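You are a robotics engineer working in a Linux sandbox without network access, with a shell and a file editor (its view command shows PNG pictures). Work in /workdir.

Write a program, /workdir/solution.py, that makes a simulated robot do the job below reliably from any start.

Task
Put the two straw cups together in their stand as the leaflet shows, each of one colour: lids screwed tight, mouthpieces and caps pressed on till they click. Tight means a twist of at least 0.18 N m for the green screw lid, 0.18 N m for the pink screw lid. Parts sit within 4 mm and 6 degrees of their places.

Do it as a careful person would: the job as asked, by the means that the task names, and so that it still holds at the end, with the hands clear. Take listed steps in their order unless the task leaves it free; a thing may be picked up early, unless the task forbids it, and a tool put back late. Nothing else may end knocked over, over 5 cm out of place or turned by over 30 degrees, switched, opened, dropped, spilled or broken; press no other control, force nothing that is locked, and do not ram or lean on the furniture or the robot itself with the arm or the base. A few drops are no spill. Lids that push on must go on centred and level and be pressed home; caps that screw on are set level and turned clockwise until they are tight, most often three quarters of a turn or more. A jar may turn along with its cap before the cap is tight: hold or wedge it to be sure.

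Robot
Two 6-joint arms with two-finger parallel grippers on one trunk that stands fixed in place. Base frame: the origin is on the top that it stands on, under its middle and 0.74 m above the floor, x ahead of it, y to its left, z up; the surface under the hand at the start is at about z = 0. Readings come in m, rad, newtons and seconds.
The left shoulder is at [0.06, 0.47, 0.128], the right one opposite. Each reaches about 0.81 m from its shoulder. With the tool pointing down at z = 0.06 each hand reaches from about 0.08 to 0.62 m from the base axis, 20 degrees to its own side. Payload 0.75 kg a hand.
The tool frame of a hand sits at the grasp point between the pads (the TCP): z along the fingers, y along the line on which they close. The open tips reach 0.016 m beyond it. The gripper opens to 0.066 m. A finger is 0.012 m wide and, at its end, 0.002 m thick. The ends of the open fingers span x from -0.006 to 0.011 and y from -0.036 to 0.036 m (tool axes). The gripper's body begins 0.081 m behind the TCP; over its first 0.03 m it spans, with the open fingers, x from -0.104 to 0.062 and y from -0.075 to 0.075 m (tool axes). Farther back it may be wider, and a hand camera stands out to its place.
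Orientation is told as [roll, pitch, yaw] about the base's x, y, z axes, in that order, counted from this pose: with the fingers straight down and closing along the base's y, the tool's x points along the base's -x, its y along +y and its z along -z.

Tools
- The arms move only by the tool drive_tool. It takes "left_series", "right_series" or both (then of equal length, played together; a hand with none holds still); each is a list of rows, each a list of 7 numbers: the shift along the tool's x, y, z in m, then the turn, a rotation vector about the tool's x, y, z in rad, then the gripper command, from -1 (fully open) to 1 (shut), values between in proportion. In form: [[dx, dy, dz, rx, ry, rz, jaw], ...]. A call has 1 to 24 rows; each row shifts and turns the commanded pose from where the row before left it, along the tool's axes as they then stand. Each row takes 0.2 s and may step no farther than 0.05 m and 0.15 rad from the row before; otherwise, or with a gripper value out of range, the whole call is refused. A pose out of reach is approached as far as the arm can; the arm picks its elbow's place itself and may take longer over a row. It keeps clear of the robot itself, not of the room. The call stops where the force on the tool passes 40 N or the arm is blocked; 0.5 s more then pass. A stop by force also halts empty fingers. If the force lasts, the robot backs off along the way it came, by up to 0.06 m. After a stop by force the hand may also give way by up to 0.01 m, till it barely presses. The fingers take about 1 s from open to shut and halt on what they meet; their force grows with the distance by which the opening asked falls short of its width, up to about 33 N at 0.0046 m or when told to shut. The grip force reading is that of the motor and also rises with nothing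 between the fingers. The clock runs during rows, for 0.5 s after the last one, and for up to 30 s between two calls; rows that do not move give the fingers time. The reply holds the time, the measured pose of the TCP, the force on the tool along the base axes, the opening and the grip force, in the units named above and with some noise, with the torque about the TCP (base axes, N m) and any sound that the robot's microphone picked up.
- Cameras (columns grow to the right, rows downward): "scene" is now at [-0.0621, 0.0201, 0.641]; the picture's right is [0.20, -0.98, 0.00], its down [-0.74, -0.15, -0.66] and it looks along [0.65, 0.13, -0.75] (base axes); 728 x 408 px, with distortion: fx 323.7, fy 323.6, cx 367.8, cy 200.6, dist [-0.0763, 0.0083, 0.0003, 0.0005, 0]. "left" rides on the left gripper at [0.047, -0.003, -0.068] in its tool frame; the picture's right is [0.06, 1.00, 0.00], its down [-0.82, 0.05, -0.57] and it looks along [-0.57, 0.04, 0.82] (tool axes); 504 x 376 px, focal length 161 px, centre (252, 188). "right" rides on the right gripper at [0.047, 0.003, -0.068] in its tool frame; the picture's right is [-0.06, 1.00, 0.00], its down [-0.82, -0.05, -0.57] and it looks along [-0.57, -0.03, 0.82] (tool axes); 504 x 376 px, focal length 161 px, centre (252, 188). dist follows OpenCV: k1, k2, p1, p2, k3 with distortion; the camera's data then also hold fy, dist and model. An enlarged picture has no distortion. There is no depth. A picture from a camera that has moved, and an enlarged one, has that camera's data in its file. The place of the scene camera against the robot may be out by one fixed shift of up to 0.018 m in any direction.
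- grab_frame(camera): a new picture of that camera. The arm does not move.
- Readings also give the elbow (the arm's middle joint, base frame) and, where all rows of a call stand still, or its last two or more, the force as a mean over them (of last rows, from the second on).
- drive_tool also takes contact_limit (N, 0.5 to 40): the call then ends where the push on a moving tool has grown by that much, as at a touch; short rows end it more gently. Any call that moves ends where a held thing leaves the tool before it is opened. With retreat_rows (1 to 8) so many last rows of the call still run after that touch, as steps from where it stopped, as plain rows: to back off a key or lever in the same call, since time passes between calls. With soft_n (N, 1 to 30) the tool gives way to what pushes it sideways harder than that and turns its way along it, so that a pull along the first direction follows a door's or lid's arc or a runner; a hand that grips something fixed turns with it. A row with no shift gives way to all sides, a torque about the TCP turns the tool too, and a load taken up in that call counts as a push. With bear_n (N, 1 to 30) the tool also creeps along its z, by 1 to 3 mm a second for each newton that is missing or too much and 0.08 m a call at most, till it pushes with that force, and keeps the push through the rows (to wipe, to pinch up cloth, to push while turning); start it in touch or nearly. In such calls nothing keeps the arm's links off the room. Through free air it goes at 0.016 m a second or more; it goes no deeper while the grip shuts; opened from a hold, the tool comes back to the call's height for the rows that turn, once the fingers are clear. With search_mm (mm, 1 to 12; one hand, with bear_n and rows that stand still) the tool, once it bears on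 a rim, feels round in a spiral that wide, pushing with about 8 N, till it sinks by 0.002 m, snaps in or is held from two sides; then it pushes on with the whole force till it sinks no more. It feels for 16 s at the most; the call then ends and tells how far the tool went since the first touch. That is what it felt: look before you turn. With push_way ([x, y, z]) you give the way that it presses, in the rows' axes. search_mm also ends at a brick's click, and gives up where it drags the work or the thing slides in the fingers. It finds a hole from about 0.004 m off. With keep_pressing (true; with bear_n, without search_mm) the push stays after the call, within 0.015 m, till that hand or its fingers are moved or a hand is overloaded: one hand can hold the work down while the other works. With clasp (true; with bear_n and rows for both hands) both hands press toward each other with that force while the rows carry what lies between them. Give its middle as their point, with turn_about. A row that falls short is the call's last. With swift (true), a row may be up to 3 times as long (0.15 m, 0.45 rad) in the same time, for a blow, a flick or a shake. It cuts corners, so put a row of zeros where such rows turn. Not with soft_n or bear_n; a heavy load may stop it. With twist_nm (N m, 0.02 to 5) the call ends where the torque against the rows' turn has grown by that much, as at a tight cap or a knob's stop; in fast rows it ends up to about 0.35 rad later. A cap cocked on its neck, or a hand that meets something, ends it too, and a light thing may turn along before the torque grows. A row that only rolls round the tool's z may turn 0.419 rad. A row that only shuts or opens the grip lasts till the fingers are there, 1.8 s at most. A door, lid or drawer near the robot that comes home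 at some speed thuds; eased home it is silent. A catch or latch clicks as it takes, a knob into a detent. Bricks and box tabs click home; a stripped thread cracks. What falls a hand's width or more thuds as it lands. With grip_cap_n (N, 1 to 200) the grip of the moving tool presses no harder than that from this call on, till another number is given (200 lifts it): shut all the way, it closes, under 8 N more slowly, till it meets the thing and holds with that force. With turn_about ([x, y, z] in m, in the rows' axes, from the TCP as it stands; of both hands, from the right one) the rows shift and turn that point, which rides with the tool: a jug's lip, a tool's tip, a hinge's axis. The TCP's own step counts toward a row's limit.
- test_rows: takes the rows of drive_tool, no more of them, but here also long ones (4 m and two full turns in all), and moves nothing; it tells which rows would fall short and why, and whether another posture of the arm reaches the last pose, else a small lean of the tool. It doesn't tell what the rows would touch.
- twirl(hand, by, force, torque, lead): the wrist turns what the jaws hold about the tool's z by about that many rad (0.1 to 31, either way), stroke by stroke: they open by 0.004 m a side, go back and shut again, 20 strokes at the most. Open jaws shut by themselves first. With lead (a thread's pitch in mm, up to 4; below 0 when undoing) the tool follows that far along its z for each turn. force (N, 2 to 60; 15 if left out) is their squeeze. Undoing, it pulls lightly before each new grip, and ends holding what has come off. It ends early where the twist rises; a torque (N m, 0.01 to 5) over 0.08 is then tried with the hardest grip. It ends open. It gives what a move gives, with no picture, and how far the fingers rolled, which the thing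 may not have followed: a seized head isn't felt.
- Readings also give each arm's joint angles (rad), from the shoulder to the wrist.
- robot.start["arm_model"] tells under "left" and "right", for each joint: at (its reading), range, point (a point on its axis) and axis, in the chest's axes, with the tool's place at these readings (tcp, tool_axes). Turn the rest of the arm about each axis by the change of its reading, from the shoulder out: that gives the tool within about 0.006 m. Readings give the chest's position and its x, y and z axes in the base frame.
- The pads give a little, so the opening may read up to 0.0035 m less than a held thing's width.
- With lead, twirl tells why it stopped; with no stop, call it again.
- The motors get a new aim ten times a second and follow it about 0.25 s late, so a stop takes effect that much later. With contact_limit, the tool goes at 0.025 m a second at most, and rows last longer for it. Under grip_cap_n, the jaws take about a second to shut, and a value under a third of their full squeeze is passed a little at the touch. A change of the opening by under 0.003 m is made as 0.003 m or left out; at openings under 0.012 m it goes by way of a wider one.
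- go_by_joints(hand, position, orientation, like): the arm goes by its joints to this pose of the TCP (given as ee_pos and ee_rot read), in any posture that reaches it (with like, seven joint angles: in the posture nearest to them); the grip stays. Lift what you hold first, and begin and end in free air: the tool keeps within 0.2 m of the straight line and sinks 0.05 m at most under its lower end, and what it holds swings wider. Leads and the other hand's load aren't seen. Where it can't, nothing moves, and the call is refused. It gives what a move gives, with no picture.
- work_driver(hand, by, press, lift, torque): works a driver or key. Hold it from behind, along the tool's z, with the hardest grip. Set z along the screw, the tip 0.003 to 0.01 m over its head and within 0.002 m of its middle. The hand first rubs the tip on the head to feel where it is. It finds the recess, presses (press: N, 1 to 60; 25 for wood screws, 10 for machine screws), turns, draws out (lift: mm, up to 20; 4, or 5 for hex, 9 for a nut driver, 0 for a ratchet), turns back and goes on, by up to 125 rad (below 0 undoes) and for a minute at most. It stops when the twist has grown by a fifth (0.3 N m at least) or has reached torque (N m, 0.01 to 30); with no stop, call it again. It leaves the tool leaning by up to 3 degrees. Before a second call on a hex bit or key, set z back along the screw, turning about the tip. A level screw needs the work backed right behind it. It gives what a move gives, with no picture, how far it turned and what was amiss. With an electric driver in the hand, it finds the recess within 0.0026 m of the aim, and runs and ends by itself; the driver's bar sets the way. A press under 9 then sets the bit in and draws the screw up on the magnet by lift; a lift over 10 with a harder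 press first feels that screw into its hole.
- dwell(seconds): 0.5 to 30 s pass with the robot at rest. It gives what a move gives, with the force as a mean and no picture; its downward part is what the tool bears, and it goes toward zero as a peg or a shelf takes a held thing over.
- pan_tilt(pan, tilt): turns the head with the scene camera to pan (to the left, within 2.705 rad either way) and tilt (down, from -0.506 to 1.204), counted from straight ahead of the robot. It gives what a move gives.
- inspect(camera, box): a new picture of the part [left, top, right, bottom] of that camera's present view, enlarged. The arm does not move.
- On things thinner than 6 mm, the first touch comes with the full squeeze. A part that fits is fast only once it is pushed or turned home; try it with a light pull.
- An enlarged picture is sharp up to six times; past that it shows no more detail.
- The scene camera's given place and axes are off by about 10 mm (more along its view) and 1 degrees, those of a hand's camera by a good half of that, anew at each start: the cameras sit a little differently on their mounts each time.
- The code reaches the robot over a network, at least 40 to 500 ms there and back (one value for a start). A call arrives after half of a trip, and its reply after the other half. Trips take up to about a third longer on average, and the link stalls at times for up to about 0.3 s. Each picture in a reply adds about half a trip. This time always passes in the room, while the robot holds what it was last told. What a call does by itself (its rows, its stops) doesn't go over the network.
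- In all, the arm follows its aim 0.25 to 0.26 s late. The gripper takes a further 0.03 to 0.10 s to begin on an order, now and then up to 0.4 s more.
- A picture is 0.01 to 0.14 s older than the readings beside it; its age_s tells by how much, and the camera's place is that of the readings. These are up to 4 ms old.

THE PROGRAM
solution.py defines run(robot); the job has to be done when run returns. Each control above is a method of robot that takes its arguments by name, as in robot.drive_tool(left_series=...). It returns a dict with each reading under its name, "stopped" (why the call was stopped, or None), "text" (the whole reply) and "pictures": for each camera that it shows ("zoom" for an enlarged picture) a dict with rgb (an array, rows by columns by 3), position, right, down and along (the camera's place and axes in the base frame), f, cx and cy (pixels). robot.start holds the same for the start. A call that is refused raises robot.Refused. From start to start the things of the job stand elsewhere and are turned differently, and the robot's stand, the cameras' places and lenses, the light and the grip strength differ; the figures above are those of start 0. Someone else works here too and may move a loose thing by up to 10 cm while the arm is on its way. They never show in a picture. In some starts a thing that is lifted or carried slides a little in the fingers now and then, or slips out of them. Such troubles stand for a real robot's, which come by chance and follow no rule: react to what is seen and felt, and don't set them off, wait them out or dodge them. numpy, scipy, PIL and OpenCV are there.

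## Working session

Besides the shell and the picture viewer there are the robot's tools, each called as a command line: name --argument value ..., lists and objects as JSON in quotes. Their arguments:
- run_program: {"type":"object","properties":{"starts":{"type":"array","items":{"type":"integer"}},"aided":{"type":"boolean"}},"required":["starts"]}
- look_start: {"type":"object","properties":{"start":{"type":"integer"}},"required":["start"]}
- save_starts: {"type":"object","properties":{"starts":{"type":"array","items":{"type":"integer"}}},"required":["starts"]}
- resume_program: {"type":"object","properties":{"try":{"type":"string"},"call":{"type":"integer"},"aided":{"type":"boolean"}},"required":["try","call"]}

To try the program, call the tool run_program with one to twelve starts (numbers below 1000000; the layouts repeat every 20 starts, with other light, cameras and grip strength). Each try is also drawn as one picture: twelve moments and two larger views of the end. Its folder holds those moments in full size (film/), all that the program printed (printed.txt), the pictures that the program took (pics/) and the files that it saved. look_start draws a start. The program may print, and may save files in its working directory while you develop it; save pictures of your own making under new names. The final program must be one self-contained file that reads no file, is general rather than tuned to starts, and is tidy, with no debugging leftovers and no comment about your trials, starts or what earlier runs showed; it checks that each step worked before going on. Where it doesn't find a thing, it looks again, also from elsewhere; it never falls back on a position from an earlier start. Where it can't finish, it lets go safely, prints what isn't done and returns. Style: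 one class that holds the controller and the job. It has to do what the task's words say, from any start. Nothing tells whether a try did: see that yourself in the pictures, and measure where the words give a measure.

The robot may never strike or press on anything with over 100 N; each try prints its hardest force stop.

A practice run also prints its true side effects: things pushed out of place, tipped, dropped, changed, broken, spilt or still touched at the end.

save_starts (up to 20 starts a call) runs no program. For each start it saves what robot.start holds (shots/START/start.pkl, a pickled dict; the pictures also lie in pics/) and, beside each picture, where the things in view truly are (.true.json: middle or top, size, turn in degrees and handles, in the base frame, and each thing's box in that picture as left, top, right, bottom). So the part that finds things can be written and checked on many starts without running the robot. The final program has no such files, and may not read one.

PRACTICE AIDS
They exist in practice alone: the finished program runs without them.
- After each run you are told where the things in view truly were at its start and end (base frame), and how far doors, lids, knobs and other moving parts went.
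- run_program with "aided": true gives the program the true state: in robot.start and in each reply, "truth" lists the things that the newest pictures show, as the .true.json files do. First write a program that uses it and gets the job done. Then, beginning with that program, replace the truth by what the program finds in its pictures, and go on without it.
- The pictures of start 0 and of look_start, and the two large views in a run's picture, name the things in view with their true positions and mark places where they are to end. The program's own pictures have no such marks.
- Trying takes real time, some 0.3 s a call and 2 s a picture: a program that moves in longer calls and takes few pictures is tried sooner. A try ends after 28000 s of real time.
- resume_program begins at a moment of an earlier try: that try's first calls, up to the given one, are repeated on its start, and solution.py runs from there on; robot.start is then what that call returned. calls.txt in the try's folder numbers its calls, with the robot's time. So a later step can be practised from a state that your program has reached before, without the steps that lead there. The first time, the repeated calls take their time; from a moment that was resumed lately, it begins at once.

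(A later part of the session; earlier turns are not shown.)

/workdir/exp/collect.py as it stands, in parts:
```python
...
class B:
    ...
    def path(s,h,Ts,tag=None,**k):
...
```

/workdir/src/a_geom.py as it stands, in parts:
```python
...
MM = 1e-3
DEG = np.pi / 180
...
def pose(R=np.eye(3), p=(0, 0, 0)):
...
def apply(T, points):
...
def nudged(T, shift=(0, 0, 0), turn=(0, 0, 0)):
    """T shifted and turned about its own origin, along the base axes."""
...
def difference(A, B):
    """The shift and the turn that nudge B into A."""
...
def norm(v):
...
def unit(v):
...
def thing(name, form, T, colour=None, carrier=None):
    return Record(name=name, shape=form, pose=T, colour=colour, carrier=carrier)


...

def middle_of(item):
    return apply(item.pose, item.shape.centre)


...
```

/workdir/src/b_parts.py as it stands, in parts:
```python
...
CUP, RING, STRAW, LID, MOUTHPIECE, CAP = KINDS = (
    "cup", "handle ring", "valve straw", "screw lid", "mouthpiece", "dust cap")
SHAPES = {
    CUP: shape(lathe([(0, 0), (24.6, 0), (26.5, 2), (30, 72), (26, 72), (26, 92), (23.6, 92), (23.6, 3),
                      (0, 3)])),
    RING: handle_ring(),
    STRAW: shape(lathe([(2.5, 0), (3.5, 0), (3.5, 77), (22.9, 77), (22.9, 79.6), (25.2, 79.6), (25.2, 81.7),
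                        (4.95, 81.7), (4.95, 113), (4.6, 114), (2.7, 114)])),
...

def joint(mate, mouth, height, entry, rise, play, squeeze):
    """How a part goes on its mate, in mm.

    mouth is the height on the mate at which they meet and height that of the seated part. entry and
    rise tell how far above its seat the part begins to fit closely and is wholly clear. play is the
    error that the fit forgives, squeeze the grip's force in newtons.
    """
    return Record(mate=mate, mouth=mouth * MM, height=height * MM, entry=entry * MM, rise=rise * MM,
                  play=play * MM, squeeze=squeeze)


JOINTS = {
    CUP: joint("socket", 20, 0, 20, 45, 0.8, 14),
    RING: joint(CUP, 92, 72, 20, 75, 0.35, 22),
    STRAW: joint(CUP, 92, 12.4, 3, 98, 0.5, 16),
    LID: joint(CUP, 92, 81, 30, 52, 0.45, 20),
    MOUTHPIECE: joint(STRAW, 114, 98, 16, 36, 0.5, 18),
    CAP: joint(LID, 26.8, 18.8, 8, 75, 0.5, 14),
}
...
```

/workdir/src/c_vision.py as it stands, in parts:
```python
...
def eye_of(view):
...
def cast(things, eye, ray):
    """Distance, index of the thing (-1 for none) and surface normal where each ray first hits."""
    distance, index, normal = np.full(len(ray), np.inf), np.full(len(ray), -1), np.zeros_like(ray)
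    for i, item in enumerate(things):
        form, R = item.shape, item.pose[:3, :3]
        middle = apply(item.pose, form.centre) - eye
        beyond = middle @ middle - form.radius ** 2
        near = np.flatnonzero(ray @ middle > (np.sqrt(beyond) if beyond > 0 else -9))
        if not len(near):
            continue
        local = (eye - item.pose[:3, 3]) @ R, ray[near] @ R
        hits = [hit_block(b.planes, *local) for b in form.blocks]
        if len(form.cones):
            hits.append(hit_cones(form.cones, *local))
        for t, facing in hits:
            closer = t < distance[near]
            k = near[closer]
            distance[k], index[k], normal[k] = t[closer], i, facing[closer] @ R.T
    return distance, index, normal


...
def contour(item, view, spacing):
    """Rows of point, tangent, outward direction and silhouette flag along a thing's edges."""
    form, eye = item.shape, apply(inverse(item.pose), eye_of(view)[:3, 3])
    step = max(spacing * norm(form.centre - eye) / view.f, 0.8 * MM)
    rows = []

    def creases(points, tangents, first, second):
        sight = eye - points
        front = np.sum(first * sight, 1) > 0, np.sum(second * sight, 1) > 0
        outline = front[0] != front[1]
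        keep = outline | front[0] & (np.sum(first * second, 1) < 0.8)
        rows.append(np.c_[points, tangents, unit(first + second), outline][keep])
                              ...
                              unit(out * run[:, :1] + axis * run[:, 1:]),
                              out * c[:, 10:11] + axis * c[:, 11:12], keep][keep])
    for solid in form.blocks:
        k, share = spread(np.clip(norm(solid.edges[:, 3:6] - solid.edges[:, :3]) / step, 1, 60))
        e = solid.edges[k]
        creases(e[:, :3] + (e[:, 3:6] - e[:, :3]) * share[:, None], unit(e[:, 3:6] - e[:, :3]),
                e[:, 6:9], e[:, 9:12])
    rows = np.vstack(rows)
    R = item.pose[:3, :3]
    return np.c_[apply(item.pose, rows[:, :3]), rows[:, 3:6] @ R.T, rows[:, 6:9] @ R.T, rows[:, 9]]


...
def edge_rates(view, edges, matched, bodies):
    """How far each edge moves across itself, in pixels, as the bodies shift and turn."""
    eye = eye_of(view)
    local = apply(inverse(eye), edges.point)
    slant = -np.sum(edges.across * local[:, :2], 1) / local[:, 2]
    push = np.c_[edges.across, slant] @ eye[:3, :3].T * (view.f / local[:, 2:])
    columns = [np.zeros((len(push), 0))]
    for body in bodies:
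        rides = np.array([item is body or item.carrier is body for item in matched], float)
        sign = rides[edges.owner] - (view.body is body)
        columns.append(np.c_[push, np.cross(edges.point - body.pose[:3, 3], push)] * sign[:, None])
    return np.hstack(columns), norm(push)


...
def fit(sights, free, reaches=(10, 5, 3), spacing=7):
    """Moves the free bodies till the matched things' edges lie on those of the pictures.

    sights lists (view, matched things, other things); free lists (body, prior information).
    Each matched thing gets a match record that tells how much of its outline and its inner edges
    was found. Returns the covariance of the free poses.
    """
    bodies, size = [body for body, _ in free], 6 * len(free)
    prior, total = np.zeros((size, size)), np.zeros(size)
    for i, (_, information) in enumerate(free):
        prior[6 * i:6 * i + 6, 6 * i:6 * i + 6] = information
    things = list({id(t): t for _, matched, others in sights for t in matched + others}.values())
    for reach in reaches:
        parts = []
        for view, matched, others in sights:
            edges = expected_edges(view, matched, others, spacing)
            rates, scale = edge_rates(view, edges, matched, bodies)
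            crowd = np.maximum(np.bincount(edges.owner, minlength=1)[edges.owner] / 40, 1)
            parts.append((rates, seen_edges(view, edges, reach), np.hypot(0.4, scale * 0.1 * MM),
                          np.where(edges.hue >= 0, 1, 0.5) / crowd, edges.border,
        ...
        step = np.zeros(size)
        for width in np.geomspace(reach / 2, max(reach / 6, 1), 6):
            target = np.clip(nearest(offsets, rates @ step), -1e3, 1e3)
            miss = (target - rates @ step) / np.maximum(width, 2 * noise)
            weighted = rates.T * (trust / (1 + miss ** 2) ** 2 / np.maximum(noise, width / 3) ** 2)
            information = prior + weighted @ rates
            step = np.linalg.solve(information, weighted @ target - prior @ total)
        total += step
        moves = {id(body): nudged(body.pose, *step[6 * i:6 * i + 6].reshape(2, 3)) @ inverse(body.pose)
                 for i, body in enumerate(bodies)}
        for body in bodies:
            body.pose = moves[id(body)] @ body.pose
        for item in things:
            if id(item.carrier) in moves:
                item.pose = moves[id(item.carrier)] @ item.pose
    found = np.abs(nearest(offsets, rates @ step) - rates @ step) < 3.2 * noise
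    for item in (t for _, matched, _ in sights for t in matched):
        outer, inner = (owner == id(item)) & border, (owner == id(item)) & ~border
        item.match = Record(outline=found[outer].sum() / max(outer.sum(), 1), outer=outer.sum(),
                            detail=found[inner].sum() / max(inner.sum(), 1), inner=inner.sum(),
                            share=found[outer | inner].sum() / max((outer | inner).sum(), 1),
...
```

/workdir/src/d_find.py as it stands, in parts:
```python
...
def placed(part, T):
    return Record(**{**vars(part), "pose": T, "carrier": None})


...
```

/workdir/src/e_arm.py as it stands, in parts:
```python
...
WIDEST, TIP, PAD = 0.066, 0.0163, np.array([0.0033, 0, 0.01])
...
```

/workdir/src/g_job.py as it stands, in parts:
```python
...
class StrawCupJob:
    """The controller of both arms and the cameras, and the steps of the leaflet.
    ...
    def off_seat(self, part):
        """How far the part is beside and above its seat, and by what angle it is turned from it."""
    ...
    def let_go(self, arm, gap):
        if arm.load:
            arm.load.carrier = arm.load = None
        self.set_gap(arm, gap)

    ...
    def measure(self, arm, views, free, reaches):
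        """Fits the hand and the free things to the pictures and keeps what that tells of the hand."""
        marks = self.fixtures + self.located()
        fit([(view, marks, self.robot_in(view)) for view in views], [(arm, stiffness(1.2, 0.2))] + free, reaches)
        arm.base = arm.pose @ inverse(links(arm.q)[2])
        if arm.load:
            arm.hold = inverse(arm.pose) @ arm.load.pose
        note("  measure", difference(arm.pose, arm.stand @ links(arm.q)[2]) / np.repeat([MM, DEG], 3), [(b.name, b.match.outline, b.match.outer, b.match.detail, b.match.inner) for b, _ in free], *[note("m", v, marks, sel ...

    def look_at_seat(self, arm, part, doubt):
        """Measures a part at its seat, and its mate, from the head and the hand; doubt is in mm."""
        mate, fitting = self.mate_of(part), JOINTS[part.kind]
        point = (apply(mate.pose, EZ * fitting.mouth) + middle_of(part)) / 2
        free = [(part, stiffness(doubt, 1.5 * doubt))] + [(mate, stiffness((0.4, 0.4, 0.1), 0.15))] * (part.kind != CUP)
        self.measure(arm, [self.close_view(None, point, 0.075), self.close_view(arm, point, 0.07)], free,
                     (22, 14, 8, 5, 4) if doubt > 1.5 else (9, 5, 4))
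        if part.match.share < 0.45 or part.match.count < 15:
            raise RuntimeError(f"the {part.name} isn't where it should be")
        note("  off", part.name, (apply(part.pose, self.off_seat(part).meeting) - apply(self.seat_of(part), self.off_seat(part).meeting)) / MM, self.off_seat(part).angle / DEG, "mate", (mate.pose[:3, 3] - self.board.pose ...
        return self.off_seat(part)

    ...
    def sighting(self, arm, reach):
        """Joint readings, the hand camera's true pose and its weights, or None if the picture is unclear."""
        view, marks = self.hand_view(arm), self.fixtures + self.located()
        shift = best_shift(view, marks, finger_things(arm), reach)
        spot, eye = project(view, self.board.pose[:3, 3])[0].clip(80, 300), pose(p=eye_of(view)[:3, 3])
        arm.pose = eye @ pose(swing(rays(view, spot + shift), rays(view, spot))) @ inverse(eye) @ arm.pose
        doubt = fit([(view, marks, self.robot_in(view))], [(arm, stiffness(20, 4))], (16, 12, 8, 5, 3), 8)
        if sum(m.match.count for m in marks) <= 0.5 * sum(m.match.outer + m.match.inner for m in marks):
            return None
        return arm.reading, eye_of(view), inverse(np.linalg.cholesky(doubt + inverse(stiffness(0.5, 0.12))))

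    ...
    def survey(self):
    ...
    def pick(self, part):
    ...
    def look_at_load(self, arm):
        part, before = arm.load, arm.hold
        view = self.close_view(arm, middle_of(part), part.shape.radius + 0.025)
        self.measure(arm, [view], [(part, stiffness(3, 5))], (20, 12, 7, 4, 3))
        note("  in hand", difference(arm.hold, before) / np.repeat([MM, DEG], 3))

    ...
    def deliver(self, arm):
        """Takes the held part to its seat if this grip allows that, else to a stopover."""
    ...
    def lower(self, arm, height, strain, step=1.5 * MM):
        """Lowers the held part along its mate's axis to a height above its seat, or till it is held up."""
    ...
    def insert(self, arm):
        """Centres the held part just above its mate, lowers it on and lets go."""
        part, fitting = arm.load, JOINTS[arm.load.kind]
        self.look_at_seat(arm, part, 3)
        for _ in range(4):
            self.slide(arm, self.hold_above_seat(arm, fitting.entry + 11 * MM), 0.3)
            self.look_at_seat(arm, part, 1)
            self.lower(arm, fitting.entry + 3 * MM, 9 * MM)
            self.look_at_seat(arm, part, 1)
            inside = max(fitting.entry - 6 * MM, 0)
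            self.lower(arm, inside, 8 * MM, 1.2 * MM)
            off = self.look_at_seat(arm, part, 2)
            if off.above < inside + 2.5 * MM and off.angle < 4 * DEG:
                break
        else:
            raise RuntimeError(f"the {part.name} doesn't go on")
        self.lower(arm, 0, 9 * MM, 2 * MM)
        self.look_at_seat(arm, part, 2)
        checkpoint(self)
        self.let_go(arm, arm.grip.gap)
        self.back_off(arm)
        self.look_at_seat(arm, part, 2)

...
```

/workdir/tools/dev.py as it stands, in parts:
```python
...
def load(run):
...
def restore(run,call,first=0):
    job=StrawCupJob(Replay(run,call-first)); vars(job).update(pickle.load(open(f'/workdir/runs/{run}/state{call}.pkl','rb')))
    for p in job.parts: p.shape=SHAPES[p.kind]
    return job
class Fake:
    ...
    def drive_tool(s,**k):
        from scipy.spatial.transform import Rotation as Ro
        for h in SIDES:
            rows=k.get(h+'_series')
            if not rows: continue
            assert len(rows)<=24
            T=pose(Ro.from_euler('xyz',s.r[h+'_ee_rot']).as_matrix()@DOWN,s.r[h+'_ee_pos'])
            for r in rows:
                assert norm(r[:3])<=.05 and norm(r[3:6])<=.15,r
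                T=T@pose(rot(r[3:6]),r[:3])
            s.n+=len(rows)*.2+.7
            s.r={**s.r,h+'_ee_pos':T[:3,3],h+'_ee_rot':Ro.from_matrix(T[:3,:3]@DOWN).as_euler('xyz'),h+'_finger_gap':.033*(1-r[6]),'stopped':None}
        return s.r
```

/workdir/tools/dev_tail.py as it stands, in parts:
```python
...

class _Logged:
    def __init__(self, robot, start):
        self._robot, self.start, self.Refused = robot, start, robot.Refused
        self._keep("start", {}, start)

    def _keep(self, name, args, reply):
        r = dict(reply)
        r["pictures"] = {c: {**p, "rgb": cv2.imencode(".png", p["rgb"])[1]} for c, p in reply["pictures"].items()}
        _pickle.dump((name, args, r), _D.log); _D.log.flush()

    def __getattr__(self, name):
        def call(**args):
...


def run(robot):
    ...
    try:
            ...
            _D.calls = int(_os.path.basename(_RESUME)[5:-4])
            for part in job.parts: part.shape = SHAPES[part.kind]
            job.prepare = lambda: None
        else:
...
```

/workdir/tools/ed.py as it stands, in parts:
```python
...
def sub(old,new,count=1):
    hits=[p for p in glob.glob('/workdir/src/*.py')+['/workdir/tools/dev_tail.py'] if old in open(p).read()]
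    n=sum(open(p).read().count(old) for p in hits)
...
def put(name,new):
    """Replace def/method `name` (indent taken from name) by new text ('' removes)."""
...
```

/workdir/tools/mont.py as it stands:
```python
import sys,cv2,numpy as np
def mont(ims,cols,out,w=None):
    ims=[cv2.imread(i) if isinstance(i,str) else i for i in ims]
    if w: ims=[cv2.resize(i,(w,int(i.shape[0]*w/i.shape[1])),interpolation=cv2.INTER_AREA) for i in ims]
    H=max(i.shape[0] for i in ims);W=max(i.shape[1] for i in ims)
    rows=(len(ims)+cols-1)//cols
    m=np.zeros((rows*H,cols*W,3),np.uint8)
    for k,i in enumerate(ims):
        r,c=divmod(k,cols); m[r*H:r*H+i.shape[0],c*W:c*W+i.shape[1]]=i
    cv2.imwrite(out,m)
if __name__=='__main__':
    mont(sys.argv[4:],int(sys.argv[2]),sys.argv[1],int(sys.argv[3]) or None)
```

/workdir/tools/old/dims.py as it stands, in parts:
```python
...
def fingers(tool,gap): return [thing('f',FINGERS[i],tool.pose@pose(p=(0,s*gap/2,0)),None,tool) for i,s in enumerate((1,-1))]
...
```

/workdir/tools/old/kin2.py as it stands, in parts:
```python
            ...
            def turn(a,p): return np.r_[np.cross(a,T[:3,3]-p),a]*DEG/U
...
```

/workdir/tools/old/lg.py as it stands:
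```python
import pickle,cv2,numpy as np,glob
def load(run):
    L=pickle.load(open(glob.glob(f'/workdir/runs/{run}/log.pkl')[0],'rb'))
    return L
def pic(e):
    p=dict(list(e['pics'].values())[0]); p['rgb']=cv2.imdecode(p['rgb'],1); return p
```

View /workdir/pics/a.png

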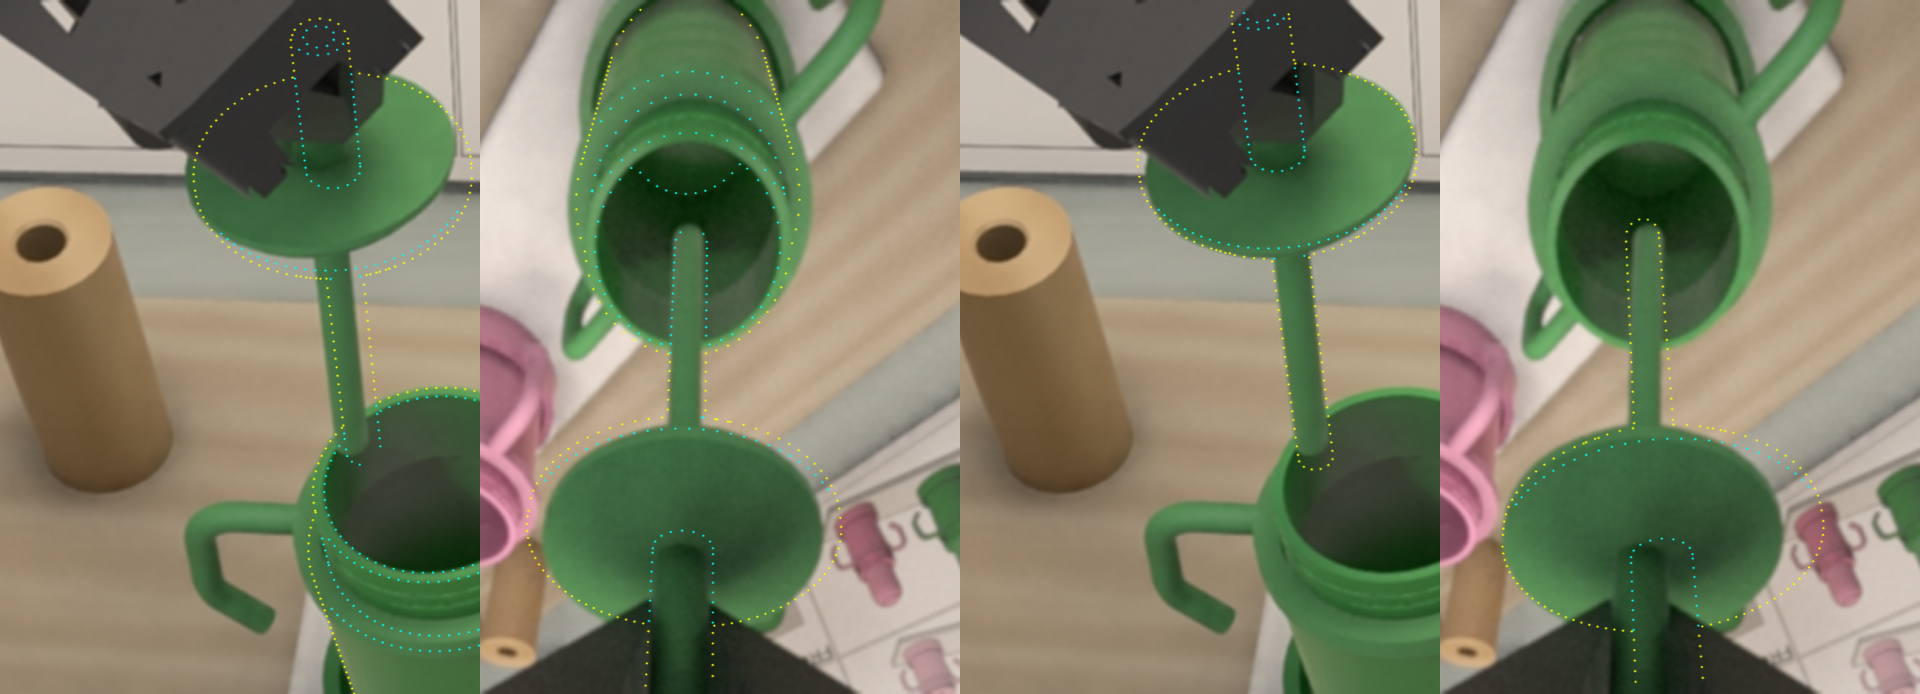

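```bash
cd /workdir/tools
python3 - <<'E'
from ed import *
sub('pose=T, colour=colour, carrier=carrier)','pose=T, colour=colour, carrier=carrier, squash=0)')
sub('''def middle_of(item):''','''def squashed(item):
    """The thing's pose, narrowed as far as it gives between the fingers."""
    if not item.squash:
        return item.pose
    hand = item.carrier.pose
    return hand @ np.diag([1, 1 - item.squash, 1, 1]) @ inverse(hand) @ item.pose


def middle_of(item):''')
sub('''        local = (eye - item.pose[:3, 3]) @ R, ray[near] @ R
''','''        back = inverse(squashed(item))
        aim = ray[near] @ back[:3, :3].T
        local = apply(back, eye), unit(aim)
''')
sub('''            closer = t < distance[near]
''','''            t /= norm(aim)
            closer = t < distance[near]
''')
sub('''    form, eye = item.shape, apply(inverse(item.pose), eye_of(view)[:3, 3])
''','''    form, T = item.shape, squashed(item)
    eye = apply(inverse(T), eye_of(view)[:3, 3])
''')
sub('''    R = item.pose[:3, :3]
    return np.c_[apply(item.pose, rows[:, :3]), rows[:, 3:6] @ R.T, rows[:, 6:9] @ R.T, rows[:, 9]]''',
'''    return np.c_[apply(T, rows[:, :3]), rows[:, 3:6] @ T[:3, :3].T, rows[:, 6:9] @ T[:3, :3].T, rows[:, 9]]''')
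sub('as the bodies shift and turn."""','as the bodies shift, turn and are squashed."""')
sub('''        columns.append(np.c_[push, np.cross(edges.point - body.pose[:3, 3], push)] * sign[:, None])
''','''        hand = (getattr(body, "carrier", None) or body).pose
        pinch = (hand[:3, 3] - edges.point) @ hand[:3, 1] * (push @ hand[:3, 1])
        columns.append(np.c_[push, np.cross(edges.point - body.pose[:3, 3], push), pinch] * sign[:, None])
''')
put('stiffness','''
def stiffness(shift, turn, squash=1e-7):
    """Information matrix for a pose known to so many mm and degrees along the base axes."""
    return np.diag(1 / np.r_[np.broadcast_to(shift, 3) * MM, np.broadcast_to(turn, 3) * DEG, squash] ** 2)


def pinched(item, doubt):
    """Information matrix for a held part, which can slide and pivot between the pads."""
    hand, change = item.carrier.pose, np.eye(7)
    change[:3, :3] = change[3:6, 3:6] = hand[:3, :3].T
    change[:3, 3:6] = hand[:3, :3].T @ np.cross(np.eye(3), item.pose[:3, 3] - apply(hand, PAD))
    return change.T @ stiffness(doubt * np.array([1, 0.4, 1]), doubt * np.array([0.8, 2, 0.8]),
                                doubt * JOINTS[item.kind].give) @ change
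''')
sub('''[body for body, _ in free], 6 * len(free)
    prior, total = np.zeros((size, size)), np.zeros(size)
    for i, (_, information) in enumerate(free):
        prior[6 * i:6 * i + 6, 6 * i:6 * i + 6] = information
''','''[body for body, _ in free], 7 * len(free)
    prior, total = block_diag(*(information for _, information in free)), np.zeros(size)
''')
sub('''        moves = {id(body): nudged(body.pose, *step[6 * i:6 * i + 6].reshape(2, 3)) @ inverse(body.pose)
                 for i, body in enumerate(bodies)}
        for body in bodies:
            body.pose = moves[id(body)] @ body.pose
''','''        moves = {}
        for (body, stiff), change in zip(free, step.reshape(-1, 7)):
            moves[id(body)] = nudged(body.pose, change[:3], change[3:6]) @ inverse(body.pose)
            body.pose = moves[id(body)] @ body.pose
            if stiff[6, 6] < 1e12:
                body.squash = np.clip(body.squash + change[6], 0, 0.4)
''')
sub('from scipy.spatial','from scipy.linalg import block_diag\nfrom scipy.spatial')
sub('''        return arm.reading, eye_of(view), inverse(np.linalg.cholesky(doubt + inverse(stiffness(0.5, 0.12))))''',
'''        doubt += inverse(stiffness(0.5, 0.12))
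        return arm.reading, eye_of(view), inverse(np.linalg.cholesky(doubt[:6, :6]))''')
sub('"pose": T, "carrier": None})','"pose": T, "carrier": None, "squash": 0})')
sub('play, squeeze):','play, squeeze, give):')
sub("squeeze the grip's force in newtons.","squeeze the grip's force in newtons, give a measure of its softness.")
sub('squeeze=squeeze)','squeeze=squeeze, give=give)')
sub('0.8, 14),','0.8, 14, 0.005),');sub('0.35, 22),','0.35, 22, 1e-9),');sub('0.5, 16),','0.5, 12, 0.03),');sub('0.45, 20),','0.45, 20, 0.002),');sub('0.5, 18),','0.5, 15, 0.03),');sub('0.5, 14),','0.5, 14, 0.01),')
sub('''            arm.load.carrier = arm.load = None''','''            arm.load.squash, arm.load.carrier, arm.load = 0, None, None''')
sub('''        free = [(part, stiffness(doubt, 1.5 * doubt))] + [(mate, stiffness((0.4, 0.4, 0.1), 0.15))] * (part.kind != CUP)
''','''        free = [(part, pinched(part, doubt) if part.carrier else stiffness(doubt, 1.5 * doubt))]
        free += [(mate, stiffness((0.4, 0.4, 0.1), 0.15))] * (part.kind != CUP)
''')
sub('[(part, stiffness(3, 5))], (20, 12, 7, 4, 3))','[(part, pinched(part, 3))], (20, 12, 7, 4, 3))')
sub('''difference(arm.hold, before) / np.repeat([MM, DEG], 3))''','''difference(arm.hold @ inverse(before) @ pose(p=PAD), pose(p=PAD)) / np.repeat([MM, DEG], 3), part.squash * 100.)''')
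sub('''self.off_seat(part).angle / DEG, "mate"''','''self.off_seat(part).angle / DEG, part.squash * 100., "mate"''')
sub('''fitting.entry + 3 * MM, 9 * MM)''','''fitting.entry + 3 * MM, 11 * MM)''')
sub('''inside, 8 * MM, 1.2''','''inside, 10 * MM, 1.2''')
sub('''0, 9 * MM, 2 * MM)''','''0, 11 * MM, 2 * MM)''')
sub('''            for part in job.parts: part.shape = SHAPES[part.kind]
''','''            _refresh(job)
''')
sub('''class _Logged:''','''def _refresh(job):
    fresh = StrawCupJob(job.robot)
    for part, new in zip(job.parts + job.arms, fresh.parts + fresh.arms):
        for k, v in vars(new).items(): vars(part).setdefault(k, v)
    for part in job.parts: part.shape = SHAPES[part.kind]
    for t in job.fixtures + job.room + job.frame + [job.table]: t.squash = 0


class _Logged:''')
E
sed -i 's/    for p in job.parts: p.shape=SHAPES\[p.kind\]/    _refresh(job)/' dev.py
cat > /tmp/t.py <<'E'
import sys; sys.path.insert(0,'/workdir/tools')
from dev import *
for st,k in((300,4),(50,0),(104,1)):
    j=restore('015_start1',st)
    try: j.survey(); a=j.pick(j.parts[k]); j.insert=lambda a:j.look_at_seat(a,a.load,3); j.deliver(a)
    except Exception as e: print(repr(e))
E
python3 /tmp/t.py | grep -E "measure|hand|off|Err"
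```

```text
[308 o2]   measure [-0.4   1.13 -0.04  0.1  -0.04  0.01] ((green valve straw 1.00 39 0.50 8)) 
[314 o3]   measure [-0.68  0.7   0.48  0.04  0.14 -0.01] ((green valve straw 0.99 69 0.80 20)) 
[314 o3]   in hand [-0.39 -0.24 -3.11  0.45 -0.22  0.12] 14.03
[317 o5]   measure [-0.48 -0.57  1.11  0.11 -0.34  0.02] ((green valve straw 0.99 138 0.84 87) (green cup 0.93 30 0.91 137))  
[317 o5]   off green valve straw [ -8.66   7.26 107.74] 4.41 15.44 mate [ 0.09 67.67 19.97] 0.32
[56 o7]   measure [-1.23  0.08 -0.46 -0.04 -0.   -0.01] ((green cup 0.76 42 0.92 36)) 
[66 o8]   measure [-0.65  0.54  0.19 -0.13  0.05  0.09] ((green cup 0.95 92 0.88 109)) 
[66 o8]   in hand [-0.09 -0.1  -1.98  0.79  0.02 -0.08] 0.41
[69 o10]   measure [-1.13 -0.6   0.77  0.5  -0.4   0.04] ((green cup 0.90 154 0.86 230))  
[69 o10]   off green cup [-2.71  0.66 46.28] 0.53 2.18 mate [ 0.15 68.   19.  ] 0.00
[109 o10] found green handle ring [282.53 352.78  24.21] 52.56 True 0.84 0.03 0.93
[111 o12]   measure [-0.5  -0.58  0.17  0.08 -0.06  0.05] ((pink cup 0.89 44 0.79 38)) 
[123 o13]   measure [-1.08 -0.82  0.88  0.3  -0.23  0.12] ((pink cup 0.99 86 0.91 105)) 
[123 o13]   in hand [ 0.73 -0.22 -0.47 -0.27 -0.79  0.02] 0.09
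[126 o15]   measure [-0.31 -0.19  1.95  0.04 -0.11  0.1 ] ((pink cup 0.95 155 0.93 224))  
[126 o15]   off pink cup [-1.18  0.86 44.56] 0.69 0.00 mate [ -0.15 -68.    19.  ] 0.00
```

```bash
cd /workdir && ls && wc -l src/*.py tools/*.py && cat build.py
```

```text
build.py
exp
pics
runs
shots
solution.py
src
start0
tools
   202 src/a_geom.py
    78 src/b_parts.py
   314 src/c_vision.py
   218 src/d_find.py
   118 src/e_arm.py
   107 src/f_plan.py
   474 src/g_job.py
     8 tools/crop.py
    15 tools/det.py
    44 tools/dev.py
    86 tools/dev_tail.py
    19 tools/ed.py
    17 tools/jt.py
    12 tools/mont.py
    12 tools/plan.py
     6 tools/plot.py
    11 tools/t1.py
    11 tools/t2.py
    17 tools/t3.py
    41 tools/t4.py
    14 tools/t5.py
    27 tools/t6.py
    21 tools/t7.py
    15 tools/t8.py
    10 tools/t9.py
    13 tools/t9b.py
     9 tools/tr.py
  1919 total
#!/usr/bin/env python3
"""build.py [final] [resume=RUN:CALL] [exp=FILE]"""
import sys,glob,re
a=dict(x.split('=') if '=' in x else (x,1) for x in sys.argv[1:])
s=''.join(open(f).read() for f in sorted(glob.glob('/workdir/src/[a-z]_*.py')))
if 'final' in a:
    s=re.sub(r'(?m)^ *(note|checkpoint)\(.*\n','',s)
else:
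    r=a.get('resume'); p=r and '/workdir/runs/%s/state%s.pkl'%tuple(r.split(':'))
    s='import os\nos.environ["OPENBLAS_NUM_THREADS"]="1"\n'+s+open('/workdir/tools/dev_tail.py').read()+f'\n_RESUME={p!r}\n'+(open(a['exp']).read() if 'exp' in a else '')
compile(s,'solution.py','exec'); open(a.get('out','/workdir/solution.py'),'w').write(s); print(s.count('\n'),'lines')
```

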